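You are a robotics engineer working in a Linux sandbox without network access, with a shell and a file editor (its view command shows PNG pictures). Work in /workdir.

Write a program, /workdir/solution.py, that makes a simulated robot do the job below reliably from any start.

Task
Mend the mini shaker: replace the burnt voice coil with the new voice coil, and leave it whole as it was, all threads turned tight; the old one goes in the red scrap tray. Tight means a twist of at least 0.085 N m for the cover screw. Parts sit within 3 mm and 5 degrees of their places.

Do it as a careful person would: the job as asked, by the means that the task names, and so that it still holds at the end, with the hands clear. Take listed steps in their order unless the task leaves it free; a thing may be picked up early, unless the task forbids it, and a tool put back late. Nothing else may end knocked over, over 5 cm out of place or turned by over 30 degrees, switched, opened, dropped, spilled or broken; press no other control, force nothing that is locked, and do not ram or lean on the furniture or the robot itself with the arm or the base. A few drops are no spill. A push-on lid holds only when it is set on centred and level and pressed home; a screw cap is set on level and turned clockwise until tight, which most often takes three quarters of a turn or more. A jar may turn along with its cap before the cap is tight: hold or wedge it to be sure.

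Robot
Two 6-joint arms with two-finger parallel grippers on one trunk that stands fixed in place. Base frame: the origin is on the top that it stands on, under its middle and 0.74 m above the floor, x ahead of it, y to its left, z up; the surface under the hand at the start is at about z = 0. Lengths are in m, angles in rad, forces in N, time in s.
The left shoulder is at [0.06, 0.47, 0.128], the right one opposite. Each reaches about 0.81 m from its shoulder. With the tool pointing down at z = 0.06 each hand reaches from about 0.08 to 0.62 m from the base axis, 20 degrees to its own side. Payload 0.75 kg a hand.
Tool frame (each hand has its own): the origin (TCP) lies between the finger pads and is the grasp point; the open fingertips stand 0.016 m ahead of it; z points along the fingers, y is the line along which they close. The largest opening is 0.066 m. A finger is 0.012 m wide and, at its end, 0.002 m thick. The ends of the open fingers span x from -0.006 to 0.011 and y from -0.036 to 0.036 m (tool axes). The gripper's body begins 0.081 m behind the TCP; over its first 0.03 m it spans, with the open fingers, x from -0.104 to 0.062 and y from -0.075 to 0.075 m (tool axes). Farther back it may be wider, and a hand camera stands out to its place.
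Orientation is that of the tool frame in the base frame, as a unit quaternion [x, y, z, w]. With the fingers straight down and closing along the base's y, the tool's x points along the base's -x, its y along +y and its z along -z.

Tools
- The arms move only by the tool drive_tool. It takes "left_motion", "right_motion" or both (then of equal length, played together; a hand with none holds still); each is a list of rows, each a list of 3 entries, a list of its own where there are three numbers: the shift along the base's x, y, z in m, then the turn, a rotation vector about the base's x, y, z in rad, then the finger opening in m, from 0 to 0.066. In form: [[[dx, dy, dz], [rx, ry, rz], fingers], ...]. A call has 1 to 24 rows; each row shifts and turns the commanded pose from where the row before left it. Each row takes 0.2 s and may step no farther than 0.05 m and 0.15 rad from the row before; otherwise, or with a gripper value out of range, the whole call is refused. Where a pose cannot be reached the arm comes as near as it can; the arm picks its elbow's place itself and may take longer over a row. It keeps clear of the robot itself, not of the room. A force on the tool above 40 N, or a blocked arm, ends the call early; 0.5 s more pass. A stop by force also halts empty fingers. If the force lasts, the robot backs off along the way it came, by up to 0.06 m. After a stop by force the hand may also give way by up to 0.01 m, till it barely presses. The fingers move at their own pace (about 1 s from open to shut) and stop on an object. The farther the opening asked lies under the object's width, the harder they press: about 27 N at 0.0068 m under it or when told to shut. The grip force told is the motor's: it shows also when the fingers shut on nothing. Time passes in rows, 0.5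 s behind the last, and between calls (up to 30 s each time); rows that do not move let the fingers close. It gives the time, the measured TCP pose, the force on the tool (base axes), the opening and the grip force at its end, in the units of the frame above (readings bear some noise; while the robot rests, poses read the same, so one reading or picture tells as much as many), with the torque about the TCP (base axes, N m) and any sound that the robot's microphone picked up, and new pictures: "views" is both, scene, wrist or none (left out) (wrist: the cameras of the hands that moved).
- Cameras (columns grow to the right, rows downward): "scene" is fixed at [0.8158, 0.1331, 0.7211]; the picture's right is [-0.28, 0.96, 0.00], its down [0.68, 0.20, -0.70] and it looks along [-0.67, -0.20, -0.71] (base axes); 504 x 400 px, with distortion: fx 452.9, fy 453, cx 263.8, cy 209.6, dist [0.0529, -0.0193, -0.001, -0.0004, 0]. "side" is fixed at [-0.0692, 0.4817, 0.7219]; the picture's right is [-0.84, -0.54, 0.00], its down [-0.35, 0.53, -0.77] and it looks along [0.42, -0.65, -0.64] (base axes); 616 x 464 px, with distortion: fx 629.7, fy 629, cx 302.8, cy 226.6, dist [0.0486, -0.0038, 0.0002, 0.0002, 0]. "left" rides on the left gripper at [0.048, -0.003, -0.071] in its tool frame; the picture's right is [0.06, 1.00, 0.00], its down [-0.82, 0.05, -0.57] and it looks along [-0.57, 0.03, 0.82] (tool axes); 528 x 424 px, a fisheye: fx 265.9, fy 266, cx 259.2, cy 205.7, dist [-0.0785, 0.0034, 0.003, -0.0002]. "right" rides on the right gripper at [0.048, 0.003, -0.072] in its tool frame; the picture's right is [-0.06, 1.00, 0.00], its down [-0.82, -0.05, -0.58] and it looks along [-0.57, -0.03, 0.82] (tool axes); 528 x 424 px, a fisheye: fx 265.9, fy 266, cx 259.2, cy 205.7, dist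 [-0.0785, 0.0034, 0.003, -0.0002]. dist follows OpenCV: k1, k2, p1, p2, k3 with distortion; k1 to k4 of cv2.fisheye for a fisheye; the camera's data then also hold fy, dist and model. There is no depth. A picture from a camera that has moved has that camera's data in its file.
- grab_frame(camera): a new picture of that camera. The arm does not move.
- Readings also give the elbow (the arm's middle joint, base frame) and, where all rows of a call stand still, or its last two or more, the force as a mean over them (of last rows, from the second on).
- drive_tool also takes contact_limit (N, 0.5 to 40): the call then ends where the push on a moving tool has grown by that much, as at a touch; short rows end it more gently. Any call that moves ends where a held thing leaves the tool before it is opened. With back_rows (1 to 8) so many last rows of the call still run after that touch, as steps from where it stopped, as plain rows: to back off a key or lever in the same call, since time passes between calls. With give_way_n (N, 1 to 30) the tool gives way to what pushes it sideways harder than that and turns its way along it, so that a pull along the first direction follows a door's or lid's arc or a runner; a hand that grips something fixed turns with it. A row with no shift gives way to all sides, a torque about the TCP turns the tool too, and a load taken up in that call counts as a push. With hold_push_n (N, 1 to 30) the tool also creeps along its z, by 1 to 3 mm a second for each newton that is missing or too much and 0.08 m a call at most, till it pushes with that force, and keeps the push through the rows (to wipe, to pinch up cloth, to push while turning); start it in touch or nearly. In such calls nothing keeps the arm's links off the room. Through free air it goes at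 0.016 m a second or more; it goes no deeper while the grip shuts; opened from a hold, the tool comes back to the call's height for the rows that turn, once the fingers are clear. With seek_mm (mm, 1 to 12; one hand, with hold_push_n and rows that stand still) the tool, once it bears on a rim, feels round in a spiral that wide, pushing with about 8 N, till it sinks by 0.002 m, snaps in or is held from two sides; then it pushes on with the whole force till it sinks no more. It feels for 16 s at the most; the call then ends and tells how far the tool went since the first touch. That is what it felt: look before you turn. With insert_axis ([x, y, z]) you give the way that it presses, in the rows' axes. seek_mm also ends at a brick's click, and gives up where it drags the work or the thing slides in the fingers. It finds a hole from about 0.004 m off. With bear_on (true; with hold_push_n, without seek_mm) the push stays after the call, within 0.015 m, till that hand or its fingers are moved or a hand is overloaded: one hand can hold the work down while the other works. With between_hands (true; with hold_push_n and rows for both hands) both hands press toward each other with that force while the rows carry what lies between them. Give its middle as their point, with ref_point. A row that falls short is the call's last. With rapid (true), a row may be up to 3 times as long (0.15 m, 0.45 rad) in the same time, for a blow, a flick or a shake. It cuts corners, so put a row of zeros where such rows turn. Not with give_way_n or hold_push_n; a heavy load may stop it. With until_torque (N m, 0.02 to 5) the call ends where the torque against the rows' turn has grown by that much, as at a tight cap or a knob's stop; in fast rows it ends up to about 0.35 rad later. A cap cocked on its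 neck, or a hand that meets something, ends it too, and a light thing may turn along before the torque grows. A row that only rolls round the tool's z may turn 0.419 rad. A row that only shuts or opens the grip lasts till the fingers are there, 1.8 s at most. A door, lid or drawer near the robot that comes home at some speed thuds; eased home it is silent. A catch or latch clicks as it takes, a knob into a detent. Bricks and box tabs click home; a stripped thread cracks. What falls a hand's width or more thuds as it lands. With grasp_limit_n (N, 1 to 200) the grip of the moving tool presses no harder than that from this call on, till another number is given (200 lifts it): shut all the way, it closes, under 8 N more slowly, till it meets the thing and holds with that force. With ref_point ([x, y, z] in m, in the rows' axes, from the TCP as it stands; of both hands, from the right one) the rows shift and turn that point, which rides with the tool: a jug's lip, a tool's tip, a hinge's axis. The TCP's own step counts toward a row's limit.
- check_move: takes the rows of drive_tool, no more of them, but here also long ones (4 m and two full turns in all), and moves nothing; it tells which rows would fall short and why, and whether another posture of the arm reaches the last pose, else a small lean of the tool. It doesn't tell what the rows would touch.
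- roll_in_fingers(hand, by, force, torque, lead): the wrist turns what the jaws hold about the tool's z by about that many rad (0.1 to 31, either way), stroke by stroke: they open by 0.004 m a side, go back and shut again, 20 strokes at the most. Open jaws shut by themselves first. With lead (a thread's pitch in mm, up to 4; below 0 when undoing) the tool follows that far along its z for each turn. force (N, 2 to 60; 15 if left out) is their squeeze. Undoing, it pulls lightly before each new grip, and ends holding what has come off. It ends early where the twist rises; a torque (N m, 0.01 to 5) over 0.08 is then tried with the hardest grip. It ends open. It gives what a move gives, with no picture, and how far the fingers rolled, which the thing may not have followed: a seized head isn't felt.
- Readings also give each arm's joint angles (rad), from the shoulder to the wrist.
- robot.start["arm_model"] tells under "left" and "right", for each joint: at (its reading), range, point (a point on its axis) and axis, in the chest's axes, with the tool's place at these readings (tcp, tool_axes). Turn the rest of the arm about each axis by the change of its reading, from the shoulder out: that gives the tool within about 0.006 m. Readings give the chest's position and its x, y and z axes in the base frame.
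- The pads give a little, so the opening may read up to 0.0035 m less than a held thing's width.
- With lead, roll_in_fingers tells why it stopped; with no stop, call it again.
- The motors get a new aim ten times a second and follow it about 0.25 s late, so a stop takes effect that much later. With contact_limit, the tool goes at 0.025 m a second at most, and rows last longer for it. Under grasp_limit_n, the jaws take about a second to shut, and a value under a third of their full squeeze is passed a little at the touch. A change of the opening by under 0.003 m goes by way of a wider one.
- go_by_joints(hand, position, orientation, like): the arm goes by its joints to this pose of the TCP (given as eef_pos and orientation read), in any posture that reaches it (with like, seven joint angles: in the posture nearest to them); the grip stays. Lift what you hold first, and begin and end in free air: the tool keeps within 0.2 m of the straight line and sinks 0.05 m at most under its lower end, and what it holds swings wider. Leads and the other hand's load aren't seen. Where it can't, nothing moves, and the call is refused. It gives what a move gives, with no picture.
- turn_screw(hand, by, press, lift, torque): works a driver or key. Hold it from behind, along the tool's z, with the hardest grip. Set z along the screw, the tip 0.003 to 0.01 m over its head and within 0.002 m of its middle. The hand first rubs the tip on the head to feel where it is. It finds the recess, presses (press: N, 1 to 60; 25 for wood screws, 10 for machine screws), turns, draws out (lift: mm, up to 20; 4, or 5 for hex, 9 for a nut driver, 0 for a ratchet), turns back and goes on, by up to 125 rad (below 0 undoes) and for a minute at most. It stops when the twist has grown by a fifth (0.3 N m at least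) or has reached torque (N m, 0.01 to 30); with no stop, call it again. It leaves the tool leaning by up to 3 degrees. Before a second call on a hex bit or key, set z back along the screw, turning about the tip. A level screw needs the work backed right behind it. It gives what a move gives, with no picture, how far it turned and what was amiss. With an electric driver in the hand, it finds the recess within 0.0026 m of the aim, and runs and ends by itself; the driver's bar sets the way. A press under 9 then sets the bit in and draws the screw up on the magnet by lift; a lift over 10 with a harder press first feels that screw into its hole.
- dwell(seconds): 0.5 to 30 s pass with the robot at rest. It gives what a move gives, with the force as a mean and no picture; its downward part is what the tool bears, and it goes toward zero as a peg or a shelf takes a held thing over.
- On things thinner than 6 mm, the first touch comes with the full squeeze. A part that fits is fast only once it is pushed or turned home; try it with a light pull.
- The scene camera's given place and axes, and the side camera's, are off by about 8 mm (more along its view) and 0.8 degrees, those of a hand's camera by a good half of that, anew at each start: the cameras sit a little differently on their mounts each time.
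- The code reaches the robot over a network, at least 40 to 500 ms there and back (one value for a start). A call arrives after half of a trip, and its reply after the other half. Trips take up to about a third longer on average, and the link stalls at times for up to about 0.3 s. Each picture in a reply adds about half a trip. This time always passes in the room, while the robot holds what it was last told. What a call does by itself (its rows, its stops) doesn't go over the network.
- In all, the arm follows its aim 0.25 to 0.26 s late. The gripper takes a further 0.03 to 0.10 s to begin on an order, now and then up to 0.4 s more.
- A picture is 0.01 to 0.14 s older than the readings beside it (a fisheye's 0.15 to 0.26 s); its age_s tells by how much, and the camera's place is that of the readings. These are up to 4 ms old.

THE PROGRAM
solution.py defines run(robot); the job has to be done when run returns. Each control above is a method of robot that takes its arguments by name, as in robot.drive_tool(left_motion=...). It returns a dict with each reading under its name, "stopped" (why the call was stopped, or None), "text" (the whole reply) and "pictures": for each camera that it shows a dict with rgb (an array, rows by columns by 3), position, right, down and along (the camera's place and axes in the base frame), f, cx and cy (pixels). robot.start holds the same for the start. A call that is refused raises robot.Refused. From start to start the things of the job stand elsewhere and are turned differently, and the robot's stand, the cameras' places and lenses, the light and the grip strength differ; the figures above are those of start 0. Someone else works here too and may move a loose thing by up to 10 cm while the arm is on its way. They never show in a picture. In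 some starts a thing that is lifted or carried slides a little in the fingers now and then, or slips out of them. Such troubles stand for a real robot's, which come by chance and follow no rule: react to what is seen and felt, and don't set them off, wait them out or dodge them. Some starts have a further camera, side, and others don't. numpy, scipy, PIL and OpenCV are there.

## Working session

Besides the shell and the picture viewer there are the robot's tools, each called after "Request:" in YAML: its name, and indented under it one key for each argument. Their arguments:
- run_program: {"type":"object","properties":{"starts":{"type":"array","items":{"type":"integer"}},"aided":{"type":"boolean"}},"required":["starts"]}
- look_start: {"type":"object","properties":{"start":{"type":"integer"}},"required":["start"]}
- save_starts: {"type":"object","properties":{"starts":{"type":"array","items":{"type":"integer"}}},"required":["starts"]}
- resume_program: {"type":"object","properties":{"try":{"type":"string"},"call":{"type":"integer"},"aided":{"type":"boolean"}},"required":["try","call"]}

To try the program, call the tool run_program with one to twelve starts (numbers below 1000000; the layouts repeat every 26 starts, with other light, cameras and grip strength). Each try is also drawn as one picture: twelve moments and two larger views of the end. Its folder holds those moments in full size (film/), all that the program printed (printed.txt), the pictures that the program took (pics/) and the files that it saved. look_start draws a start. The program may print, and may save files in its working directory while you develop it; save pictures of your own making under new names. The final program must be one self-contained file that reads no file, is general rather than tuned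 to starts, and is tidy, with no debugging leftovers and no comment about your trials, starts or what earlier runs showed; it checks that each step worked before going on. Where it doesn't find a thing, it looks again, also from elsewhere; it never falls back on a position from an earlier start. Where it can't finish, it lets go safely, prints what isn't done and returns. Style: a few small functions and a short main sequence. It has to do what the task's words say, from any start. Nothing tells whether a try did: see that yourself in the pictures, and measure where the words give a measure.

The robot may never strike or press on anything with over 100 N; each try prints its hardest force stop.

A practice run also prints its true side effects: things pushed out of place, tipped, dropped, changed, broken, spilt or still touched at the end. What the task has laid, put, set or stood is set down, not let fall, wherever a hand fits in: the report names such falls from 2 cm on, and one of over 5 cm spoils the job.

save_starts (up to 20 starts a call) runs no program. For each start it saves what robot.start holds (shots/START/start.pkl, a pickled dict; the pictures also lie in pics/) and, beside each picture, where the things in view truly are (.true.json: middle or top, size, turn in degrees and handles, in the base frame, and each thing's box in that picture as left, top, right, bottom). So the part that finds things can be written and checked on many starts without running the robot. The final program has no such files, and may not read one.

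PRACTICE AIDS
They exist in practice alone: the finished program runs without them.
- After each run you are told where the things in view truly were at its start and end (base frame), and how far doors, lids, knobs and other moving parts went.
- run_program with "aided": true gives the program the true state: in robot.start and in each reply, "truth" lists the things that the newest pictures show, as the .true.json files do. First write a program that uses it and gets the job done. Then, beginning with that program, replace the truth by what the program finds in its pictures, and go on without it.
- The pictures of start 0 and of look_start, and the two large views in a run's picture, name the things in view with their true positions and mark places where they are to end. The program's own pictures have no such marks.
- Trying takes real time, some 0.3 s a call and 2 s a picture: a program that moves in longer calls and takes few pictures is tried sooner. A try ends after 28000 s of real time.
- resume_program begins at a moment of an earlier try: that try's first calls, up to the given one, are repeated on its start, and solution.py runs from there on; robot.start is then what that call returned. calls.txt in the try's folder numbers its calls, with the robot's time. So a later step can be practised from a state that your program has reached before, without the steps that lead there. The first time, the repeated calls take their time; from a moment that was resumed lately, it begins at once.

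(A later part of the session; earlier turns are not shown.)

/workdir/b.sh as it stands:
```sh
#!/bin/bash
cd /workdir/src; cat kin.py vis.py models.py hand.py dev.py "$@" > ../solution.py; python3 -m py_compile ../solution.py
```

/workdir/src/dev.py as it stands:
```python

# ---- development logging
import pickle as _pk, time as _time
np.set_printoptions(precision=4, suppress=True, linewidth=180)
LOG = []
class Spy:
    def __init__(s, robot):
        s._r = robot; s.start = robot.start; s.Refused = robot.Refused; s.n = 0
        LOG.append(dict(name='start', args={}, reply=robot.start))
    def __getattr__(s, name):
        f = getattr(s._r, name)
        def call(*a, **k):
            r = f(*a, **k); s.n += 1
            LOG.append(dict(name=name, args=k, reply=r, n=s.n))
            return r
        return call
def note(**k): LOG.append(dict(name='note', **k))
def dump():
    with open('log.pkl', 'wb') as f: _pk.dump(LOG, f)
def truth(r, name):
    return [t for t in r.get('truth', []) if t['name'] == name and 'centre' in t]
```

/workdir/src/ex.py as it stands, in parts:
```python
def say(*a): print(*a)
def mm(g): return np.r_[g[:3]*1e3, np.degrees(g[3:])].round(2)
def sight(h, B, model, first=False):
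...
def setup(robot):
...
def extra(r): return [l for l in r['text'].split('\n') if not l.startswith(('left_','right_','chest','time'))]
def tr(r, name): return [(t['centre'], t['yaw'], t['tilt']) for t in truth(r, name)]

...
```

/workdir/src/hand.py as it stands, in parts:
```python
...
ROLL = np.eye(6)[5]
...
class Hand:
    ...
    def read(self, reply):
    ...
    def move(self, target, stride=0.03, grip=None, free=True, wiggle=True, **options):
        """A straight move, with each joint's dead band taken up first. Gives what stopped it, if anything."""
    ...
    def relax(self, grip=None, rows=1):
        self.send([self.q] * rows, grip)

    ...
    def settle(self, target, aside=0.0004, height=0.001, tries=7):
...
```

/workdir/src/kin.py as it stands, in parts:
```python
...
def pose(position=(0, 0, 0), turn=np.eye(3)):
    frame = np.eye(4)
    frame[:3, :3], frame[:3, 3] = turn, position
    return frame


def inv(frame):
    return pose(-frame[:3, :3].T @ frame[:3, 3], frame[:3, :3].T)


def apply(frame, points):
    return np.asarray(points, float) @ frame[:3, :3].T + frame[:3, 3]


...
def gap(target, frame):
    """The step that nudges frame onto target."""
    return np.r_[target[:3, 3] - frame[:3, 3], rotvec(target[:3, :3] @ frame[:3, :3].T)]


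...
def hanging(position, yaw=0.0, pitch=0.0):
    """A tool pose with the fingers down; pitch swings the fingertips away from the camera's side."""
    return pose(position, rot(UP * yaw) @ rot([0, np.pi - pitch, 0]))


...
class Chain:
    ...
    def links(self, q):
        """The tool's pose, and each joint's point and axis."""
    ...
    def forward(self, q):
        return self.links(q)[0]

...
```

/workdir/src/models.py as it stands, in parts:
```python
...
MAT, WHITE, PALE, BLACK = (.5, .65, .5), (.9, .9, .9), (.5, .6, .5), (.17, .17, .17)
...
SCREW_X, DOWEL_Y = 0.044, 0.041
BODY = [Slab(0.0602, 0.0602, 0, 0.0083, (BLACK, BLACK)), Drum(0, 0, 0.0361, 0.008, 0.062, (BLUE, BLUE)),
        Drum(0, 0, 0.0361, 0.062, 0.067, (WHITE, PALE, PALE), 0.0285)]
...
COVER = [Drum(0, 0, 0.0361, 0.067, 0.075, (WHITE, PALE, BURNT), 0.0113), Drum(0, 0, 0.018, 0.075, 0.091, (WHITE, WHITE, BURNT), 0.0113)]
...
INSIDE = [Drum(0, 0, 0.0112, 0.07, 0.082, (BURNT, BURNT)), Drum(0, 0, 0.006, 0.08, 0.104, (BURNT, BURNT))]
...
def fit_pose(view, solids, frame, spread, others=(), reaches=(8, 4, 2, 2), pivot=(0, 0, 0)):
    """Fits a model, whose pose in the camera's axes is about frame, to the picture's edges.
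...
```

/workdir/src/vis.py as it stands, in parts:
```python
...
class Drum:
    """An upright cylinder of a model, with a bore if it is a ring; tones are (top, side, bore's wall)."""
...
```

View /workdir/start0/pics/000_scene.png

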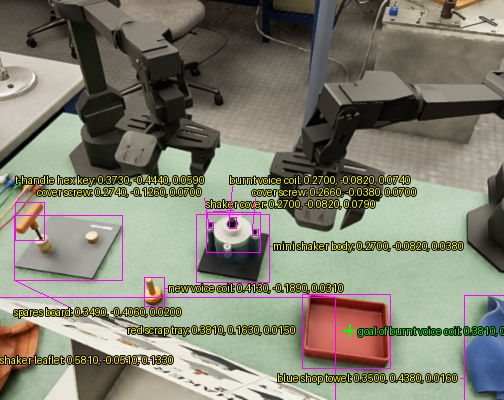

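```bash
cd /workdir && ls runs && for d in runs/00[5-9]*; do echo == $d; tail -n 12 $d/printed.txt | cut -c1-300; done; ls runs/008*/pics | head -30; cat shots/0/pics/000_scene.true.json | head -80
```

```text
003_start0
004_start1
004_start14
004_start4
005_start4
006_start4
006_start7
007_start4
008_start4
009_start11
== runs/005_start4
  it [-0.33 -0.04  0.24  0.2  -0.19  0.11]
relaxed [-0.65  0.24  0.06  0.33 -0.15  0.18]
  sight share 0.83 [-0.15  0.03  0.21  0.07  0.08 -0.18]
seen [-0.81  0.26  0.27  0.4  -0.07 -0.  ]
at [ 0.91  1.03  1.22  0.35 -0.36  0.39]
shut 0.0085 [ 0.8   1.2   1.43  0.5  -0.34  0.32] [ 0.9  2.6 -0.2]
107.2 None ['fingers rolled: -3.159', 'strokes: 4'] 0.0659 [  1.23   1.51  -0.76  -2.28  -0.14 178.82] [-0.9 -3.   0.1]
[([0.31, -0.072, 0.07], -123.0, 0), ([0.262, -0.146, 0.071], 57.0, 0)] [([0.286, -0.109, 0.038], -123.0, 0)]
122.9 the grip shut on nothing ['fingers rolled: 0.0', 'strokes: 0', 'stopped: the grip shut on nothing'] 0.0 [ 7.92 -3.43 -1.27 -1.5  -1.41 85.87] [-1.6 -2.7  3.9]
[([0.31, -0.072, 0.07], -123.0, 0), ([0.262, -0.146, 0.071], 68.0, 0)] [([0.286, -0.109, 0.038], -123.0, 0)]
125.1 the jaws are shut, and hold nothing ['fingers rolled: 0.0', 'strokes: 0', 'stopped: the jaws are shut, and hold nothing'] 0.0 [ 7.91 -3.44 -1.33 -1.5  -1.4  85.87] [-1.  -3.5  4.4]
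[([0.31, -0.072, 0.07], -123.0, 0), ([0.262, -0.146, 0.071], 68.0, 0)] [([0.286, -0.109, 0.038], -123.0, 0)]
== runs/006_start4
[] 1.3
lag [ 0.5081 -3.5892 -3.0568 -0.017  -1.6201 -3.5179]
== runs/006_start7
[] 1.9
lag [ -1.7933 -32.7976   6.6777  -0.1101 -10.5665  -1.2853]
== runs/007_start4
[] 1.3
lag [ 0.5615 -3.5227 -3.1793  0.0091  0.2569 -4.5179]
== runs/008_start4
    ~~~~~~^^^^^^^^^^^^^^^^^^^^^^^^^^^^^^^^^^^^^^^^^^^^^^^^^^^^^^^^^^^^^^^^^^^^^^^^
  File "solution.py", line 396, in send
    reply = self.read(self.robot.drive_tool(**{self.side + "_motion": rows}, **options))
                      ~~~~~~~~~~~~~~~~~~~~~^^^^^^^^^^^^^^^^^^^^^^^^^^^^^^^^^^^^^^^^^^^^
  File "solution.py", line 501, in call
    r = f(*a, **k); s.n += 1
           ~~~~~~~~~~~~^^
Refused: row 1 steps farther than a row can; nothing moved
== runs/009_start11
0 1.7/-1.7 0.5/+1.8 1.5/-2.4 1.4/+0.8 0.8/+0.8 0.4/+1.2 0.1/+1.6 0.9/-0.6 | later [-0.29  1.02 -0.85  0.18 -0.12  0.41]
1 0.3/+0.1 0.5/+0.1 0.5/+0.2 0.9/-0.8 0.6/-0.7 0.5/-0.8 0.2/-0.7 | later [-0.11 -0.08 -0.46  0.13  0.37 -0.13]
2 1.5/-0.0 0.6/-1.6 1.6/-1.2 0.8/+0.3 0.6/+0.2 0.9/+0.7 0.4/+0.8 | later [-0.58 -0.08  0.81 -0.02  0.13  0.26]
3 2.2/-0.0 0.5/+0.4 0.1/+0.7 | later [-0.16 -0.31  1.29 -0.38 -0.23  0.32]
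4 1.5/+0.4 0.3/+1.0 1.3/+0.7 0.5/+0.7 1.3/+0.7 0.6/+0.5 0.2/+0.7 | later [ 0.03  0.38  0.86  0.1  -0.04  0.11]
5 4.2/-0.7 2.0/-2.5 0.3/+1.2 1.2/-2.1 1.9/+3.4 2.1/-1.8 1.6/+2.4 1.0/-2.3 | later [-0.23  0.06 -2.02  0.    0.01  0.22]
6 1.0/-0.8 0.4/-0.5 0.5/-0.2 0.8/-0.0 0.8/+0.3 0.6/+0.4 0.5/+0.6 0.7/+0.7 | later [-0.13 -1.04  1.06 -0.32 -0.14 -0.19]
7 0.6/+2.1 0.5/-1.5 0.9/-0.1 0.8/+0.5 0.4/+1.4 0.5/-1.6 1.2/+0.4 0.3/+0.7 | later [ 0.35  0.33  0.89 -0.   -0.21  0.07]
8 0.9/-1.3 2.0/+3.0 1.6/-2.5 1.0/+1.4 1.0/-0.1 1.0/-0.0 1.5/-0.8 0.7/-1.0 | later [-0.53  0.76 -1.52  0.53  0.15  0.18]
9 0.2/+1.3 1.0/-3.6 0.5/+2.7 1.2/-0.1 1.0/+0.1 0.4/+0.5 0.8/+0.7 0.8/+1.0 | later [-1.08 -0.04  1.57  0.17  0.34  0.25]
10 1.2/+2.7 0.5/-0.3 0.2/-0.6 | later [-0.19  0.09 -0.18  0.07 -0.04  0.05]
11 0.8/-1.2 0.7/+0.7 0.4/-0.1 | later [-0.38 -0.32  0.05 -0.11  0.18 -0.08]
000_left.json
000_left.png
000_right.json
000_right.png
000_scene.json
000_scene.png
000_side.json
000_side.png
005_right.json
005_right.png
006_right.json
006_right.png
008_right.json
008_right.png
018_right.json
018_right.png
{"time_s": 0.0, "things": [{"name": "mini shaker body", "centre": [0.27, -0.082, 0.038], "size": [0.12, 0.12, 0.076], "yaw": -85.0, "tilt": 0, "foot_top_z": [0.0, 0.076], "box": [196, 214, 269, 282]}, {"name": "new voice coil", "centre": [0.413, -0.189, 0.031], "size": [0.03, 0.03, 0.061], "yaw": -14.0, "tilt": 0, "foot_top_z": [0.0, 0.061], "box": [144, 277, 164, 306]}, {"name": "flexure ring", "centre": [0.27, -0.082, 0.072], "size": [0.055, 0.055, 0.02], "yaw": -85.0, "tilt": 0, "foot_top_z": [0.062, 0.082]}, {"name": "shaker cover", "centre": [0.27, -0.082, 0.079], "size": [0.106, 0.095, 0.024], "yaw": -85.0, "tilt": 0, "foot_top_z": [0.067, 0.091], "box": [206, 212, 260, 252]}, {"name": "cover screw",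 "centre": [0.266, -0.038, 0.07], "size": [0.01, 0.01, 0.021], "yaw": -85.0, "tilt": 0, "foot_top_z": [0.06, 0.081], "box": [252, 229, 258, 235]}, {"name": "cover screw", "centre": [0.274, -0.126, 0.07], "size": [0.01, 0.01, 0.021], "yaw": -85.0, "tilt": 0, "foot_top_z": [0.06, 0.081], "box": [208, 222, 213, 228]}, {"name": "burnt voice coil", "centre": [0.27, -0.082, 0.074], "size": [0.03, 0.03, 0.061], "yaw": -85.0, "tilt": 0, "foot_top_z": [0.043, 0.104], "box": [229, 217, 236, 228]}, {"name": "red scrap tray", "top": [0.381, 0.163, 0.004], "size": [0.126, 0.096], "yaw": -81.0}, {"name": "red scrap tray", "centre": [0.381, 0.163, 0.015], "size": [0.14, 0.11, 0.03], "yaw": -81.0, "tilt": 0, "foot_top_z": [0.0, 0.03], "box": [302, 294, 390, 368]}, {"name": "shaker leaflet", "centre": [0.581, -0.051, 0.133], "size": [0.42, 0.193, 0.265], "yaw": -96.0, "tilt": 0, "foot_top_z": [0.0, 0.265], "box": [-8, 297, 335, 422]}, {"name": "t-handle hex key", "centre": [0.373, -0.444, 0.059], "size": [0.072, 0.016, 0.102], "yaw": 6.0, "tilt": 0, "foot_top_z": [0.008, 0.11], "box": [15, 202, 44, 240]}, {"name": "spares board", "centre": [0.349, -0.406, 0.02], "size": [0.16, 0.14, 0.04], "yaw": -84.0, "tilt": 0, "foot_top_z": [0.0, 0.04], "box": [14, 215, 122, 280]}, {"name": "blue shop towel", "centre": [0.35, 0.438, 0.016], "corners": [[0.426, 0.376, 0.006], [0.412, 0.504, 0.001], [0.229, 0.484, 0.001], [0.235, 0.4, 0.016]], "top_z": 0.059, "own_corners": [[0.361, 0.476, 0.001], [0.429, 0.432, 0.019], [0.403, 0.453, 0.019], [0.229, 0.484, 0.001]], "lies_open": 0.29, "box": [464, 295, 535, 413]}, {"name": "red shop towel", "centre": [0.62, 0.306, 0.023], "corners": [[0.677, 0.224, 0.001], [0.67, 0.355, 0.008], [0.576, 0.405, 0.001], [0.561, 0.255, 0.015]], "top_z": 0.07, "own_corners":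 [[0.692, 0.294, 0.011], [0.677, 0.224, 0.001], [0.648, 0.249, 0.02], [0.576, 0.405, 0.001]], "lies_open": 0.21}]}
```

```bash
cd /workdir && cat tmp/mont.py; cat tmp/ov.py; python3 tmp/ov.py; cat tmp/ba.py | head -60
```

```text
import sys
from PIL import Image, ImageDraw
out=sys.argv[1]; cols=int(sys.argv[2]); scale=float(sys.argv[3]); fs=sys.argv[4:]
ims=[]
for f in fs:
    crop=None
    if '@' in f: f,c=f.split('@'); crop=tuple(map(int,c.split(',')))
    i=Image.open(f).convert('RGB')
    if crop: i=i.crop(crop)
    i=i.resize((int(i.width*scale),int(i.height*scale)),Image.BICUBIC)
    ImageDraw.Draw(i).text((3,3),f.split('/')[-1],fill=(255,255,0))
    ims.append(i)
w=max(i.width for i in ims); h=max(i.height for i in ims)
W=Image.new('RGB',(w*cols,h*((len(ims)+cols-1)//cols)))
for j,i in enumerate(ims): W.paste(i,((j%cols)*w,(j//cols)*h))
W.save(out)
import json,glob,numpy as np
from PIL import Image
for s in range(26):
    T={}
    for c in ['scene','side','left','right']:
        try: d=json.load(open(f'shots/{s}/pics/000_{c}.true.json'))
        except: continue
        for t in d['things']:
            if 'centre' in t: T.setdefault(t['name'],[]); 
            if 'centre' in t and not any(t['centre']==u['centre'] for u in T[t['name']]): T[t['name']].append(t)
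    o=f'{s:2d} '
    for n in ['mini shaker body','new voice coil','red scrap tray','t-handle hex key','spares board','shaker leaflet']:
        for t in T.get(n,[]): o+=f"{n[:6]} {t['centre'][0]:.3f},{t['centre'][1]:.3f},{t['centre'][2]:.3f}@{t['yaw']:.0f} | "
    print(o, [k for k in T if k not in ['mini shaker body','new voice coil','red scrap tray','t-handle hex key','spares board','shaker leaflet','flexure ring','shaker cover','cover screw','burnt voice coil']])
ims=[Image.open(f'shots/{s}/pics/000_scene.png') for s in range(26)]
print([i.size for i in ims])
for k in range(3):
    W=Image.new('RGB',(504*3,400*3))
    for j,i in enumerate(ims[k*9:k*9+9]): W.paste(i.resize((504,400)),((j%3)*504,(j//3)*400))
    W.save(f'tmp/sc{k}.png')
 0 mini s 0.270,-0.082,0.038@-85 | new vo 0.413,-0.189,0.031@-14 | red sc 0.381,0.163,0.015@-81 | t-hand 0.373,-0.444,0.059@6 | spares 0.349,-0.406,0.020@-84 | shaker 0.581,-0.051,0.133@-96 |  ['blue shop towel', 'red shop towel']
 1 mini s 0.320,-0.047,0.038@-74 | new vo 0.219,-0.269,0.031@-129 | red sc 0.416,0.288,0.015@-73 | t-hand 0.386,-0.364,0.059@-23 | spares 0.383,-0.320,0.020@-113 | shaker 0.626,0.029,0.133@-90 |  ['blue shop towel', 'red shop towel', 'orange t-shirt']
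 2 mini s 0.306,-0.099,0.038@-134 | new vo 0.218,-0.283,0.012@170 | red sc 0.342,0.258,0.015@-86 | t-hand 0.379,-0.379,0.059@4 | spares 0.357,-0.340,0.020@-86 | shaker 0.580,-0.046,0.133@-88 |  ['blue shop towel', 'red shop towel']
 3 mini s 0.316,-0.108,0.038@-53 | new vo 0.318,-0.187,0.016@8 | red sc 0.242,0.074,0.015@-173 | t-hand 0.318,-0.366,0.059@5 | spares 0.295,-0.328,0.020@-85 | shaker 0.571,-0.011,0.133@-90 |  ['red shop towel', 'orange t-shirt', 'red plug']
 4 mini s 0.286,-0.109,0.038@-123 | new vo 0.375,-0.261,0.031@-23 | red sc 0.365,0.165,0.015@-121 | t-hand 0.376,-0.424,0.059@14 | spares 0.347,-0.390,0.020@-76 | shaker 0.587,-0.033,0.133@-82 |  ['orange t-shirt', 'red shop towel', 'blue shop towel', 'red lead']
 5 mini s 0.359,-0.158,0.038@-99 | new vo 0.361,-0.045,0.031@-100 | red sc 0.379,0.267,0.015@-76 | t-hand 0.359,-0.428,0.059@-1 | spares 0.340,-0.388,0.020@-91 | shaker 0.595,-0.076,0.133@-88 |  ['orange t-shirt', 'red lead', 'yellow lead', 'green lead']
 6 mini s 0.383,-0.185,0.038@-87 | new vo 0.206,-0.325,0.012@98 | red sc 0.327,0.002,0.015@112 | t-hand 0.370,-0.405,0.059@0 | spares 0.350,-0.365,0.020@-90 | shaker 0.601,-0.088,0.133@-90 |  ['blue shop towel', 'red shop towel', 'red plug', 'orange t-shirt', 'yellow plug']
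 7 mini s 0.301,-0.003,0.038@-78 | new vo 0.200,-0.236,0.031@-80 | red sc 0.306,0.339,0.015@-85 | t-hand 0.353,-0.298,0.059@-2 | spares 0.335,-0.257,0.020@-92 | shaker 0.556,0.027,0.133@-87 |  ['red shop towel', 'blue shop towel', 'orange t-shirt']
 8 mini s 0.330,-0.090,0.038@-58 | new vo 0.356,-0.283,0.039@172 | red sc 0.258,0.074,0.015@-177 | t-hand 0.343,-0.394,0.059@-6 | spares 0.328,-0.352,0.020@-96 | shaker 0.548,-0.024,0.133@-92 |  ['orange t-shirt', 'red lead', 'yellow lead', 'green lead']
 9 mini s 0.306,-0.020,0.038@-61 | new vo 0.347,-0.273,0.031@132 | red sc 0.342,0.218,0.015@-66 | t-hand 0.323,-0.436,0.059@-11 | spares 0.312,-0.392,0.020@-101 | shaker 0.614,-0.097,0.133@-87 |  ['blue shop towel', 'red shop towel']
10 mini s 0.290,-0.147,0.038@-44 | new vo 0.378,-0.305,0.039@71 | red sc 0.307,0.179,0.015@-107 | t-hand 0.369,-0.377,0.059@16 | spares 0.338,-0.344,0.020@-74 | shaker 0.560,-0.061,0.133@-89 |  ['orange t-shirt', 'red lead', 'yellow lead', 'red shop towel']
11 mini s 0.318,0.073,0.038@-94 | new vo 0.385,-0.199,0.039@164 | red sc 0.300,0.374,0.015@-97 | t-hand 0.305,-0.265,0.059@-38 |  ['red lead', 'yellow lead', 'green lead', 'blue lead', 'white lead', 'red shop towel', 'orange t-shirt']
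12 mini s 0.248,-0.021,0.038@-132 | new vo 0.318,-0.291,0.039@15 | red sc 0.294,0.246,0.015@-63 | t-hand 0.332,-0.347,0.059@-6 | spares 0.317,-0.305,0.020@-96 | shaker 0.571,-0.078,0.133@-92 |  ['red shop towel', 'blue shop towel', 'orange t-shirt']
13 mini s 0.204,-0.058,0.038@-49 | new vo 0.335,0.005,0.031@-169 | red sc 0.358,0.337,0.015@-105 | t-hand 0.378,-0.318,0.059@15 | spares 0.348,-0.285,0.020@-75 | shaker 0.557,0.048,0.133@-94 |  ['orange t-shirt', 'red shop towel', 'red lead', 'yellow lead']
14 mini s 0.292,0.062,0.038@-55 | new vo 0.304,-0.184,0.031@146 | red sc 0.353,0.246,0.015@-86 | t-hand 0.359,-0.421,0.059@17 | spares 0.329,-0.388,0.020@-73 | shaker 0.591,-0.053,0.133@-84 |  ['blue shop towel', 'red shop towel']
15 mini s 0.370,-0.158,0.038@-120 | new vo 0.412,-0.323,0.039@-119 | red sc 0.388,0.056,0.015@-50 | t-hand 0.425,-0.414,0.059@37 | spares 0.385,-0.394,0.020@-53 | shaker 0.605,0.004,0.133@-93 |  ['orange t-shirt', 'red plug', 'red lead', 'yellow plug']
16 mini s 0.214,0.053,0.038@-140 | new vo 0.216,-0.220,0.031@170 | red sc 0.325,0.249,0.015@-97 | t-hand 0.328,-0.433,0.059@-28 | spares 0.329,-0.388,0.020@-118 | shaker 0.542,0.004,0.133@-91 |  ['blue shop towel', 'red shop towel']
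17 mini s 0.291,-0.087,0.038@-93 | new vo 0.433,-0.319,0.031@120 | red sc 0.378,0.216,0.015@-95 | t-hand 0.336,-0.439,0.059@-13 | spares 0.326,-0.395,0.020@-103 | shaker 0.584,-0.004,0.133@-85 |  ['blue shop towel', 'red shop towel']
18 mini s 0.394,-0.131,0.038@-113 | new vo 0.276,0.032,0.031@0 | red sc 0.390,0.211,0.015@-91 | t-hand 0.401,-0.368,0.059@5 | spares 0.377,-0.329,0.020@-85 | shaker 0.603,-0.033,0.133@-88 |  ['orange t-shirt', 'red shop towel', 'red lead', 'red plug']
19 mini s 0.323,-0.108,0.038@-50 | new vo 0.221,0.098,0.031@-98 | red sc 0.338,0.122,0.015@-117 | t-hand 0.346,-0.367,0.059@-3 | spares 0.329,-0.326,0.020@-93 | shaker 0.562,0.028,0.133@-89 |  ['red shop towel', 'orange t-shirt', 'red plug']
20 mini s 0.279,-0.042,0.038@-117 | new vo 0.296,-0.345,0.039@61 | red sc 0.352,0.203,0.015@-115 | t-hand 0.370,-0.405,0.059@0 | spares 0.350,-0.365,0.020@-90 | shaker 0.617,-0.054,0.133@-91 |  ['blue shop towel', 'red shop towel']
21 mini s 0.410,-0.047,0.038@-62 | new vo 0.291,-0.385,0.039@82 | red sc 0.341,0.181,0.015@-102 | t-hand 0.350,-0.443,0.059@-7 | spares 0.335,-0.401,0.020@-97 | shaker 0.626,-0.038,0.133@-92 |  ['blue shop towel', 'red shop towel']
22 mini s 0.216,-0.008,0.038@-49 | new vo 0.171,-0.324,0.031@-127 | red sc 0.361,0.217,0.015@-81 | t-hand 0.352,-0.364,0.059@-13 | spares 0.342,-0.320,0.020@-103 | shaker 0.560,-0.092,0.133@-91 |  ['blue shop towel', 'red shop towel', 'orange t-shirt']
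23 mini s 0.339,0.008,0.038@-112 | new vo 0.357,-0.221,0.031@-171 | red sc 0.373,0.235,0.015@-89 | t-hand 0.344,-0.449,0.059@-31 | spares 0.347,-0.404,0.020@-121 | shaker 0.609,-0.045,0.133@-96 |  ['blue shop towel', 'red shop towel']
24 mini s 0.301,0.054,0.038@-76 | new vo 0.195,-0.165,0.031@99 | red sc 0.314,0.234,0.015@-115 | t-hand 0.352,-0.346,0.059@8 | spares 0.326,-0.309,0.020@-82 | shaker 0.550,0.036,0.133@-83 |  ['blue shop towel', 'red shop towel']
25 mini s 0.192,-0.129,0.038@-66 | new vo 0.326,-0.095,0.031@-146 | red sc 0.334,0.115,0.015@-131 | t-hand 0.336,-0.381,0.059@7 | spares 0.311,-0.344,0.020@-83 | shaker 0.565,-0.046,0.133@-90 |  ['red plug', 'yellow plug', 'red lead', 'yellow lead']
[(504, 400), (504, 400), (504, 400), (504, 400), (504, 400), (504, 400), (504, 400), (504, 400), (504, 400), (504, 400), (504, 400), (504, 400), (504, 400), (504, 400), (504, 400), (504, 400), (504, 400), (504, 400), (504, 400), (504, 400), (504, 400), (504, 400), (504, 400), (504, 400), (504, 400), (504, 400)]
import sys
sys.argv=['x']; exec(open('tmp/geo.py').read().split("if __name__")[0])
from scipy.spatial import cKDTree
res=pickle.load(open('tmp/geo.pkl','rb'))
def allpts(m,T): return np.vstack([s.edges(inv(T)[:3,3],.002)[0] for s in m])
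def bundle(model,g,free,data,iters=5,reaches=(4,3,2,2,2),others=None):
    nr=max(d[2] for d in data)+1; bloom=np.zeros(nr)
    for it in range(iters):
        m=model(g); ms=[model({**g,k:g[k]+1e-7}) for k in free]
        H=np.zeros((len(free)+nr,)*2); b=np.zeros(len(free)+nr); keep=[]; rr=[]
        for d in data:
            v,T,run=d
            P,px,N,ch=outline(v,m,T,[],MAT); off,st=find_edges(v,px,N,ch,reaches[it]); ok=st>.25
            P,px,N,ch,off=P[ok],px[ok],N[ok],ch[ok],off[ok]
            A=allpts(m,T); idx=cKDTree(A).query(P)[1]
            Jg=[]
            for mk in ms:
                Ak=allpts(mk,T)
                Jg.append(((v.pixels(apply(T,Ak[idx]))-px)*N).sum(1)/1e-7*1e-3 if len(Ak)==len(A) else 0*off)
            Jb=np.zeros((len(P),nr)); Jb[:,run]=-ch.mean(1)
            Jg=np.c_[np.array(Jg).T,Jb]
            Jp=np.array([((v.pixels(apply(nudge(T,e*1e-6),P))-px)*N).sum(1)/1e-6 for e in np.eye(6)]).T
            r=off-Jb@bloom; w=1/(1+(r/(1.0 if it<2 else .3))**2); rr.append(r)
            Hpp=np.linalg.inv(Jp.T@(Jp*w[:,None])); Hpg=Jp.T@(Jg*w[:,None]); bp=Jp.T@(w*r)
            H+=Jg.T@(Jg*w[:,None])-Hpg.T@Hpp@Hpg; b+=Jg.T@(w*r)-Hpg.T@Hpp@bp; keep.append((Hpp,Hpg,bp))
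        C=np.linalg.inv(H+1e-2*np.eye(len(b))); x=C@b
        for k,dx in zip(free,x): g[k]+=dx*1e-3
        bloom+=x[len(free):]
        for d,(Hpp,Hpg,bp) in zip(data,keep): d[1]=nudge(d[1],Hpp@(bp-Hpg@x))
        print(it,'mad %.3f'%np.median(np.abs(np.concatenate(rr))),{k:round(float(g[k])*1e3,2) for k in free},bloom)
    print('sd',dict(zip(free,np.round(.2*np.sqrt(np.diag(C)),2).tolist())))
    return g
if __name__=='__main__':
    data=[]; R=[]
    for j,run in enumerate(['runs/004_start1','runs/004_start4','runs/004_start14']):
        st,B,pics=load(run)
        for i,(side,p,r) in enumerate(pics):
            if j==2 and i>9: break
            v=View(p); v.hidden|=darkmask(v); data.append([v,res[run][i],j]); R.append((run,i))
    g=dict(G0); g['R']=g['Rb']=.0357; g.update(ez=.0749,dz=.0745,z=.07495,pz=.0081,bz=.0911,sz=.0805)
    g=bundle(model,g,['pz','z','R','ex','er','ez','dy','dr','dz','bz','hr','sr','sz'],data,8,(4,3,3,2,2,2,2,2))
    pickle.dump((g,{k:d[1] for k,d in zip(R,data)}),open('tmp/ba.pkl','wb'))
    for n,i in (('t1',10),('14',36+14)):
        v,T,_=data[i]; P,px,N,ch=outline(v,model(g),T,[],MAT); off,st=find_edges(v,px,N,ch,2)
        draw(v,[(px,(0,0,255)),(px+off[:,None]*N,(255,0,0))],'tmp/a_%s.png'%n,(140,10,380,250))
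```

```bash
cd /workdir && cat > src/e4.py <<'EOF'
def head(h, v, B, s, z0):
    T = inv(v.frame) @ B
    others = [(BODY+COVER+INSIDE, T)]
    m = [Drum(s*SCREW_X,0,.00478,.075,.0803,(BLACK,BLACK)), Drum(s*SCREW_X,0,.003,.06,.075,(BLACK,BLACK))]
    best = max((fit_pose(v, m, T @ pose([0,0,z]), [.0003,.0003,.003,.001,.001,.001], others, reaches=(3,2), pivot=(s*SCREW_X,0,.078)) for z in (z0, z0+.002)), key=lambda r: r[1])
    return (inv(T) @ best[0])[:3,3], best[1]
def roll(a, by, grip=None, **k):
    n = int(np.ceil(abs(by)/0.41)); z = a.chain.forward(a.q + a.slack)[:3,2]
    a.grip = a.grip if grip is None else grip
    aim = a.q + a.slack + by*ROLL
    r = a.read(a.robot.drive_tool(**{a.side+'_motion': [[[0,0,0],(z*by/n).tolist(),a.grip]]*n}, **k))
    a.slack = np.zeros(6) if r['stopped'] else aim - a.q
    return r
def run(robot):
    robot = Spy(robot)
    try:
        a, o, B, hd = setup(robot); M = BODY+COVER+INSIDE
        say(a.chain.limits, a.chain.links(a.q)[2][5], a.chain.forward(a.q)[:3,2])
        S = apply(B, [SCREW_X, 0, 0])
        a.move(hanging(S+[0,0,.135], hd), grip=0.018); sight(a, B, M)
        y0 = hd - 2.0; rise = 0
        T = hanging(S+[0,0,.105], y0); a.move(T); a.settle(T); sight(a, B, M)
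        for k in range(9):
            T = hanging(S+[0,0,.0925+rise], y0)
            a.settle(T)
            say('at', mm(gap(a.at, T)), a.q)
            a.relax(grip=0.0); w = a.width; t0 = a.reply['right_wrist_torque']
            sgn = -1
            roll(a, sgn*4.0)
            say(k, 'w', w, a.width, mm(gap(a.at, T)), 'F', a.force, t0, a.reply['right_wrist_torque'], extra(a.reply)[1:], a.slack)
            a.relax(); a.relax(grip=0.018)
            v = sight(a, B, M); d, sh = head(a, v, B, 1, rise); rise = d[2]
            say('   head', (d*1e3).round(2), round(sh,2), tr(a.reply, 'cover screw'), tr(a.reply, 'mini shaker body'))
            roll(a, -sgn*4.0)
    finally: dump()
EOF
./b.sh ex.py e4.py
```

```text
(no output)
```

Request:
run_program:
  starts: [4]
  aided: true

```text
start 4: the program ran to its end; ended at 163 s after 117 calls; force stops 0; side effects: none; picture: runs/010_start4/film.png
truly, at the start (base frame, m): mini shaker body middle [0.286, -0.109, 0.038], turned -123.0 degrees; new voice coil middle [0.375, -0.261, 0.031], turned -23.0 degrees; flexure ring middle [0.286, -0.109, 0.072], turned -123.0 degrees; shaker cover middle [0.286, -0.109, 0.079], turned -123.0 degrees; cover screw middle [0.31, -0.072, 0.07], turned -123.0 degrees; cover screw middle [0.262, -0.146, 0.07], turned -123.0 degrees; burnt voice coil middle [0.286, -0.109, 0.074], turned -123.0 degrees; red scrap tray top [0.365, 0.165, 0.004], turned -121.0 degrees; red scrap tray middle [0.365, 0.165, 0.015], turned -121.0 degrees; t-handle hex key middle [0.376, -0.424, 0.059], turned 14.0 degrees; spares board middle [0.347, -0.39, 0.02], turned -76.0 degrees; shaker leaflet middle [0.587, -0.033, 0.133], turned -82.0 degrees; orange t-shirt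 middle [0.621, -0.427, 0.03], its own corners (two of the hem, then the upper outer ends) [[0.589, -0.438, 0.009], [0.614, -0.445, 0.001], [0.679, -0.513, 0.001], [0.594, -0.327, 0.002]], the middle of its top edge [0.664, -0.41, 0.002], 22% lying open; red shop towel middle [0.62, 0.306, 0.023], its own corners [[0.692, 0.294, 0.011], [0.677, 0.224, 0.001], [0.648, 0.249, 0.02], [0.576, 0.405, 0.001]], 21% lying open; blue shop towel middle [0.35, 0.438, 0.016], its own corners [[0.361, 0.476, 0.001], [0.429, 0.432, 0.019], [0.403, 0.453, 0.019], [0.229, 0.484, 0.001]], 29% lying open; red lead middle [0.462, -0.571, 0.003]
truly, at the end (base frame, m): mini shaker body middle [0.286, -0.109, 0.038], turned -123.0 degrees; new voice coil middle [0.375, -0.261, 0.031], turned -23.0 degrees; flexure ring middle [0.286, -0.109, 0.072], turned -123.0 degrees; shaker cover middle [0.286, -0.109, 0.079], turned -123.0 degrees; cover screw middle [0.31, -0.072, 0.07], turned -123.0 degrees; cover screw middle [0.262, -0.146, 0.076], turned 133.0 degrees; burnt voice coil middle [0.286, -0.109, 0.074], turned -123.0 degrees; red scrap tray top [0.365, 0.165, 0.004], turned -121.0 degrees; blue shop towel middle [0.35, 0.438, 0.016], its own corners [[0.361, 0.476, 0.001], [0.429, 0.432, 0.019], [0.403, 0.453, 0.019], [0.229, 0.484, 0.001]], 29% lying open; spares board middle [0.347, -0.39, 0.02], turned -76.0 degrees; t-handle hex key middle [0.376, -0.424, 0.059], turned 14.0 degrees; shaker leaflet middle [0.587, -0.033, 0.133], turned -82.0 degrees; red scrap tray middle [0.365, 0.165, 0.015], turned -121.0 degrees; red plug middle [0.219, -0.572, 0.007], turned 90.0 degrees
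 -0.2   0.06 -0.   -0.05]
   head [0.08 0.1  3.43] 0.79 [([0.31, -0.072, 0.07], -123.0, 0), ([0.262, -0.146, 0.073], 68.0, 0)] [([0.286, -0.109, 0.038], -123.0, 0)]
at [-0.17 -0.07  0.62 -0.05 -0.02 -0.15] [ 1.0469  0.1557  1.8263 -0.056   1.1308  2.061 ]
4 w 0.0085 0.0085 [   0.23    0.24    1.1    -1.38   -1.85 -131.62] F [-1.5 -2.4 -0.5] [-0.28, 0.15, -0.01] [0.17, 0.11, -0.01] [] [-0.0049 -0.0187  0.0274  0.0121 -0.0384 -0.021 ]
  sight share 0.74 [-0.1  -0.    0.21 -0.02 -0.03  0.04]
   head [0.1  0.1  3.42] 0.62 [([0.31, -0.072, 0.07], -123.0, 0), ([0.262, -0.146, 0.074], -62.0, 0)] [([0.286, -0.109, 0.038], -123.0, 0)]
at [-0.14 -0.35 -0.25  0.48  0.35 -0.37] [ 1.0404  0.154   1.8327 -0.0438  1.1218  2.054 ]
5 w 0.0089 0.0089 [   0.73    0.14    0.3    -1.38   -1.06 -131.26] F [ 2.1  4.8 -0.3] [-0.01, -0.12, 0.01] [-0.26, 0.13, -0.04] [] [-0.0049 -0.0187  0.028   0.014  -0.0372 -0.012 ]
  sight share 0.74 [ 0.02  0.21 -0.09  0.06  0.02 -0.02]
   head [0.22 0.15 4.45] 0.69 [([0.31, -0.072, 0.07], -123.0, 0), ([0.262, -0.146, 0.074], 162.0, 0)] [([0.286, -0.109, 0.038], -123.0, 0)]
at [ 0.65 -0.28  0.06  0.08  0.02 -0.25] [ 1.0434  0.1551  1.8259 -0.0543  1.1309  2.059 ]
6 w 0.0078 0.0078 [  -0.52    0.48    0.68   -1.24   -1.49 -131.03] F [0.6 1.2 1.6] [-0.01, -0.1, 0.0] [0.2, -0.04, -0.06] [] [-0.0084 -0.0155  0.0235  0.0108 -0.0349 -0.012 ]
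  sight share 0.71 [ 0.04 -0.41  0.04 -0.07  0.05  0.05]
   head [-0.2  -0.09  4.91] 0.75 [([0.31, -0.072, 0.07], -123.0, 0), ([0.262, -0.146, 0.075], 23.0, 0)] [([0.286, -0.109, 0.038], -123.0, 0)]
at [-0.36  0.03  0.36  0.4   0.15  0.17] [ 1.0442  0.1513  1.8285 -0.0489  1.127   2.051 ]
7 w 0.0078 0.0078 [   1.16   -0.11    1.2    -1.04   -1.44 -131.16] F [1.  1.6 0.3] [0.01, -0.1, 0.04] [-0.23, 0.19, -0.07] [] [-0.0043 -0.0176  0.0273  0.0173 -0.0372 -0.02  ]
  sight share 0.75 [-0.28  0.02 -0.18 -0.01 -0.01  0.01]
   head [0.07 0.07 5.44] 0.83 [([0.31, -0.072, 0.07], -123.0, 0), ([0.262, -0.146, 0.076], -98.0, 0)] [([0.286, -0.109, 0.038], -123.0, 0)]
at [-0.17 -0.31 -0.72  0.01  0.24  0.09] [ 1.0437  0.1555  1.824  -0.0511  1.1338  2.053 ]
8 w 0.0085 0.0085 [  -0.46    0.13   -0.14   -1.26   -1.74 -131.11] F [0.9 1.8 0.8] [0.29, -0.06, -0.02] [0.26, 0.01, -0.07] [] [-0.0088 -0.0156  0.0235  0.0166 -0.0339 -0.022 ]
  sight share 0.75 [ 0.18  0.14  0.03  0.   -0.01 -0.07]
   head [0.   0.   5.44] 0.0 [([0.31, -0.072, 0.07], -123.0, 0), ([0.262, -0.146, 0.076], 133.0, 0)] [([0.286, -0.109, 0.038], -123.0, 0)]
```

```bash
cd /workdir && cat runs/010_start4/printed.txt | cut -c1-260 | head -36; ls runs/010_start4/pics | tail -22 | grep png | tr '\n' ' '; python3 tmp/mont.py tmp/m.png 3 2.0 $(ls runs/010_start4/pics/*_right.png | tail -9 | sed 's/$/@130,90,390,300/')
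```

```text
mount 0.9880952380952381 [-2.97  1.16  5.87  0.23 -0.37 -0.05]
  sight share 0.99 [-0.19 -4.91  1.75  0.73  3.86  1.03]
[[-3.0543  3.0543]
 [-1.8151  1.2217]
 [ 0.0349  3.1067]
 [-3.0543  3.0543]
 [-1.8326  2.1991]
 [-3.0543  3.0543]] [-0.0184 -0.003  -0.9998] [-0.018  -0.0023 -0.9998]
  sight share 0.75 [ 0.38 -0.24  0.5  -0.16  0.27 -0.17]
  sight share 0.82 [ 0.04  0.18 -0.59  0.38 -0.43  0.23]
at [ 0.52 -0.14 -1.83 -0.22 -0.1  -0.26] [ 1.0495  0.1679  1.8305 -0.0648  1.1207  2.07  ]
0 w 0.0089 0.0089 [   0.09    0.7    -1.04   -1.69   -2.72 -131.09] F [3.6 7.2 2. ] [-0.24, 0.2, -0.04] [-0.1, 0.13, -0.07] [] [-0.0099 -0.0235  0.0352  0.0171 -0.0501 -0.017 ]
  sight share 0.77 [ 0.22 -0.2   0.3  -0.39 -0.16 -0.01]
   head [-0.21 -0.01  0.87] 0.95 [([0.31, -0.072, 0.07], -123.0, 0), ([0.262, -0.146, 0.071], 101.0, 0)] [([0.286, -0.109, 0.038], -123.0, 0)]
at [ 0.11  0.51 -1.67 -0.09 -0.16  0.06] [ 1.0488  0.164   1.8331 -0.0581  1.1151  2.061 ]
1 w 0.0085 0.0085 [   1.16    0.19   -0.99   -0.66   -1.69 -131.34] F [-0.8 -1.  -1.2] [-0.11, -0.17, 0.01] [0.26, -0.09, -0.05] [] [-0.0034 -0.0124  0.0196  0.0138 -0.0281 -0.019 ]
  sight share 0.73 [-0.23 -0.05 -0.19  0.02 -0.01 -0.06]
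   head [0.05 0.09 1.15] 0.92 [([0.31, -0.072, 0.07], -123.0, 0), ([0.262, -0.146, 0.072], -31.0, 0)] [([0.286, -0.109, 0.038], -123.0, 0)]
at [ 0.67 -0.09 -0.5   0.03  0.03 -0.24] [ 1.0443  0.1619  1.8301 -0.0539  1.1205  2.059 ]
2 w 0.0085 0.0085 [   0.46    0.     -0.12   -1.29   -1.97 -131.44] F [2.4 4.2 0.2] [-0.28, 0.2, -0.03] [-0.07, 0.25, -0.08] [] [-0.0078 -0.0176  0.0257  0.0161 -0.0384 -0.021 ]
  sight share 0.74 [-0.02  0.17  0.2  -0.06  0.03  0.05]
   head [0.14 0.14 1.63] 0.93 [([0.31, -0.072, 0.07], -123.0, 0), ([0.262, -0.146, 0.072], -163.0, 0)] [([0.286, -0.109, 0.038], -123.0, 0)]
at [-0.07  0.03  0.07  0.24  0.01  0.26] [ 1.0449  0.1568  1.8341 -0.0521  1.1171  2.051 ]
3 w 0.0089 0.0089 [   0.46    0.29    0.66   -1.1    -1.84 -131.11] F [1.2 0.4 0.2] [-0.26, 0.25, -0.06] [-0.02, 0.15, -0.08] [] [-0.0073 -0.0189  0.0284  0.0179 -0.0398 -0.024 ]
  sight share 0.75 [ 0.06  0.05 -0.2   0.06 -0.   -0.05]
   head [0.08 0.1  3.43] 0.79 [([0.31, -0.072, 0.07], -123.0, 0), ([0.262, -0.146, 0.073], 68.0, 0)] [([0.286, -0.109, 0.038], -123.0, 0)]
at [-0.17 -0.07  0.62 -0.05 -0.02 -0.15] [ 1.0469  0.1557  1.8263 -0.056   1.1308  2.061 ]
4 w 0.0085 0.0085 [   0.23    0.24    1.1    -1.38   -1.85 -131.62] F [-1.5 -2.4 -0.5] [-0.28, 0.15, -0.01] [0.17, 0.11, -0.01] [] [-0.0049 -0.0187  0.0274  0.0121 -0.0384 -0.021 ]
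  sight share 0.74 [-0.1  -0.    0.21 -0.02 -0.03  0.04]
   head [0.1  0.1  3.42] 0.62 [([0.31, -0.072, 0.07], -123.0, 0), ([0.262, -0.146, 0.074], -62.0, 0)] [([0.286, -0.109, 0.038], -123.0, 0)]
at [-0.14 -0.35 -0.25  0.48  0.35 -0.37] [ 1.0404  0.154   1.8327 -0.0438  1.1218  2.054 ]
5 w 0.0089 0.0089 [   0.73    0.14    0.3    -1.38   -1.06 -131.26] F [ 2.1  4.8 -0.3] [-0.01, -0.12, 0.01] [-0.26, 0.13, -0.04] [] [-0.0049 -0.0187  0.028   0.014  -0.0372 -0.012 ]
  sight share 0.74 [ 0.02  0.21 -0.09  0.06  0.02 -0.02]
   head [0.22 0.15 4.45] 0.69 [([0.31, -0.072, 0.07], -123.0, 0), ([0.262, -0.146, 0.074], 162.0, 0)] [([0.286, -0.109, 0.038], -123.0, 0)]
at [ 0.65 -0.28  0.06  0.08  0.02 -0.25] [ 1.0434  0.1551  1.8259 -0.0543  1.1309  2.059 ]
6 w 0.0078 0.0078 [  -0.52    0.48    0.68   -1.24   -1.49 -131.03] F [0.6 1.2 1.6] [-0.01, -0.1, 0.0] [0.2, -0.04, -0.06] [] [-0.0084 -0.0155  0.0235  0.0108 -0.0349 -0.012 ]
008_right.png 019_right.png 034_right.png 050_right.png 066_right.png 076_right.png 089_right.png 100_right.png 115_right.png 127_right.png 140_right.png 
```

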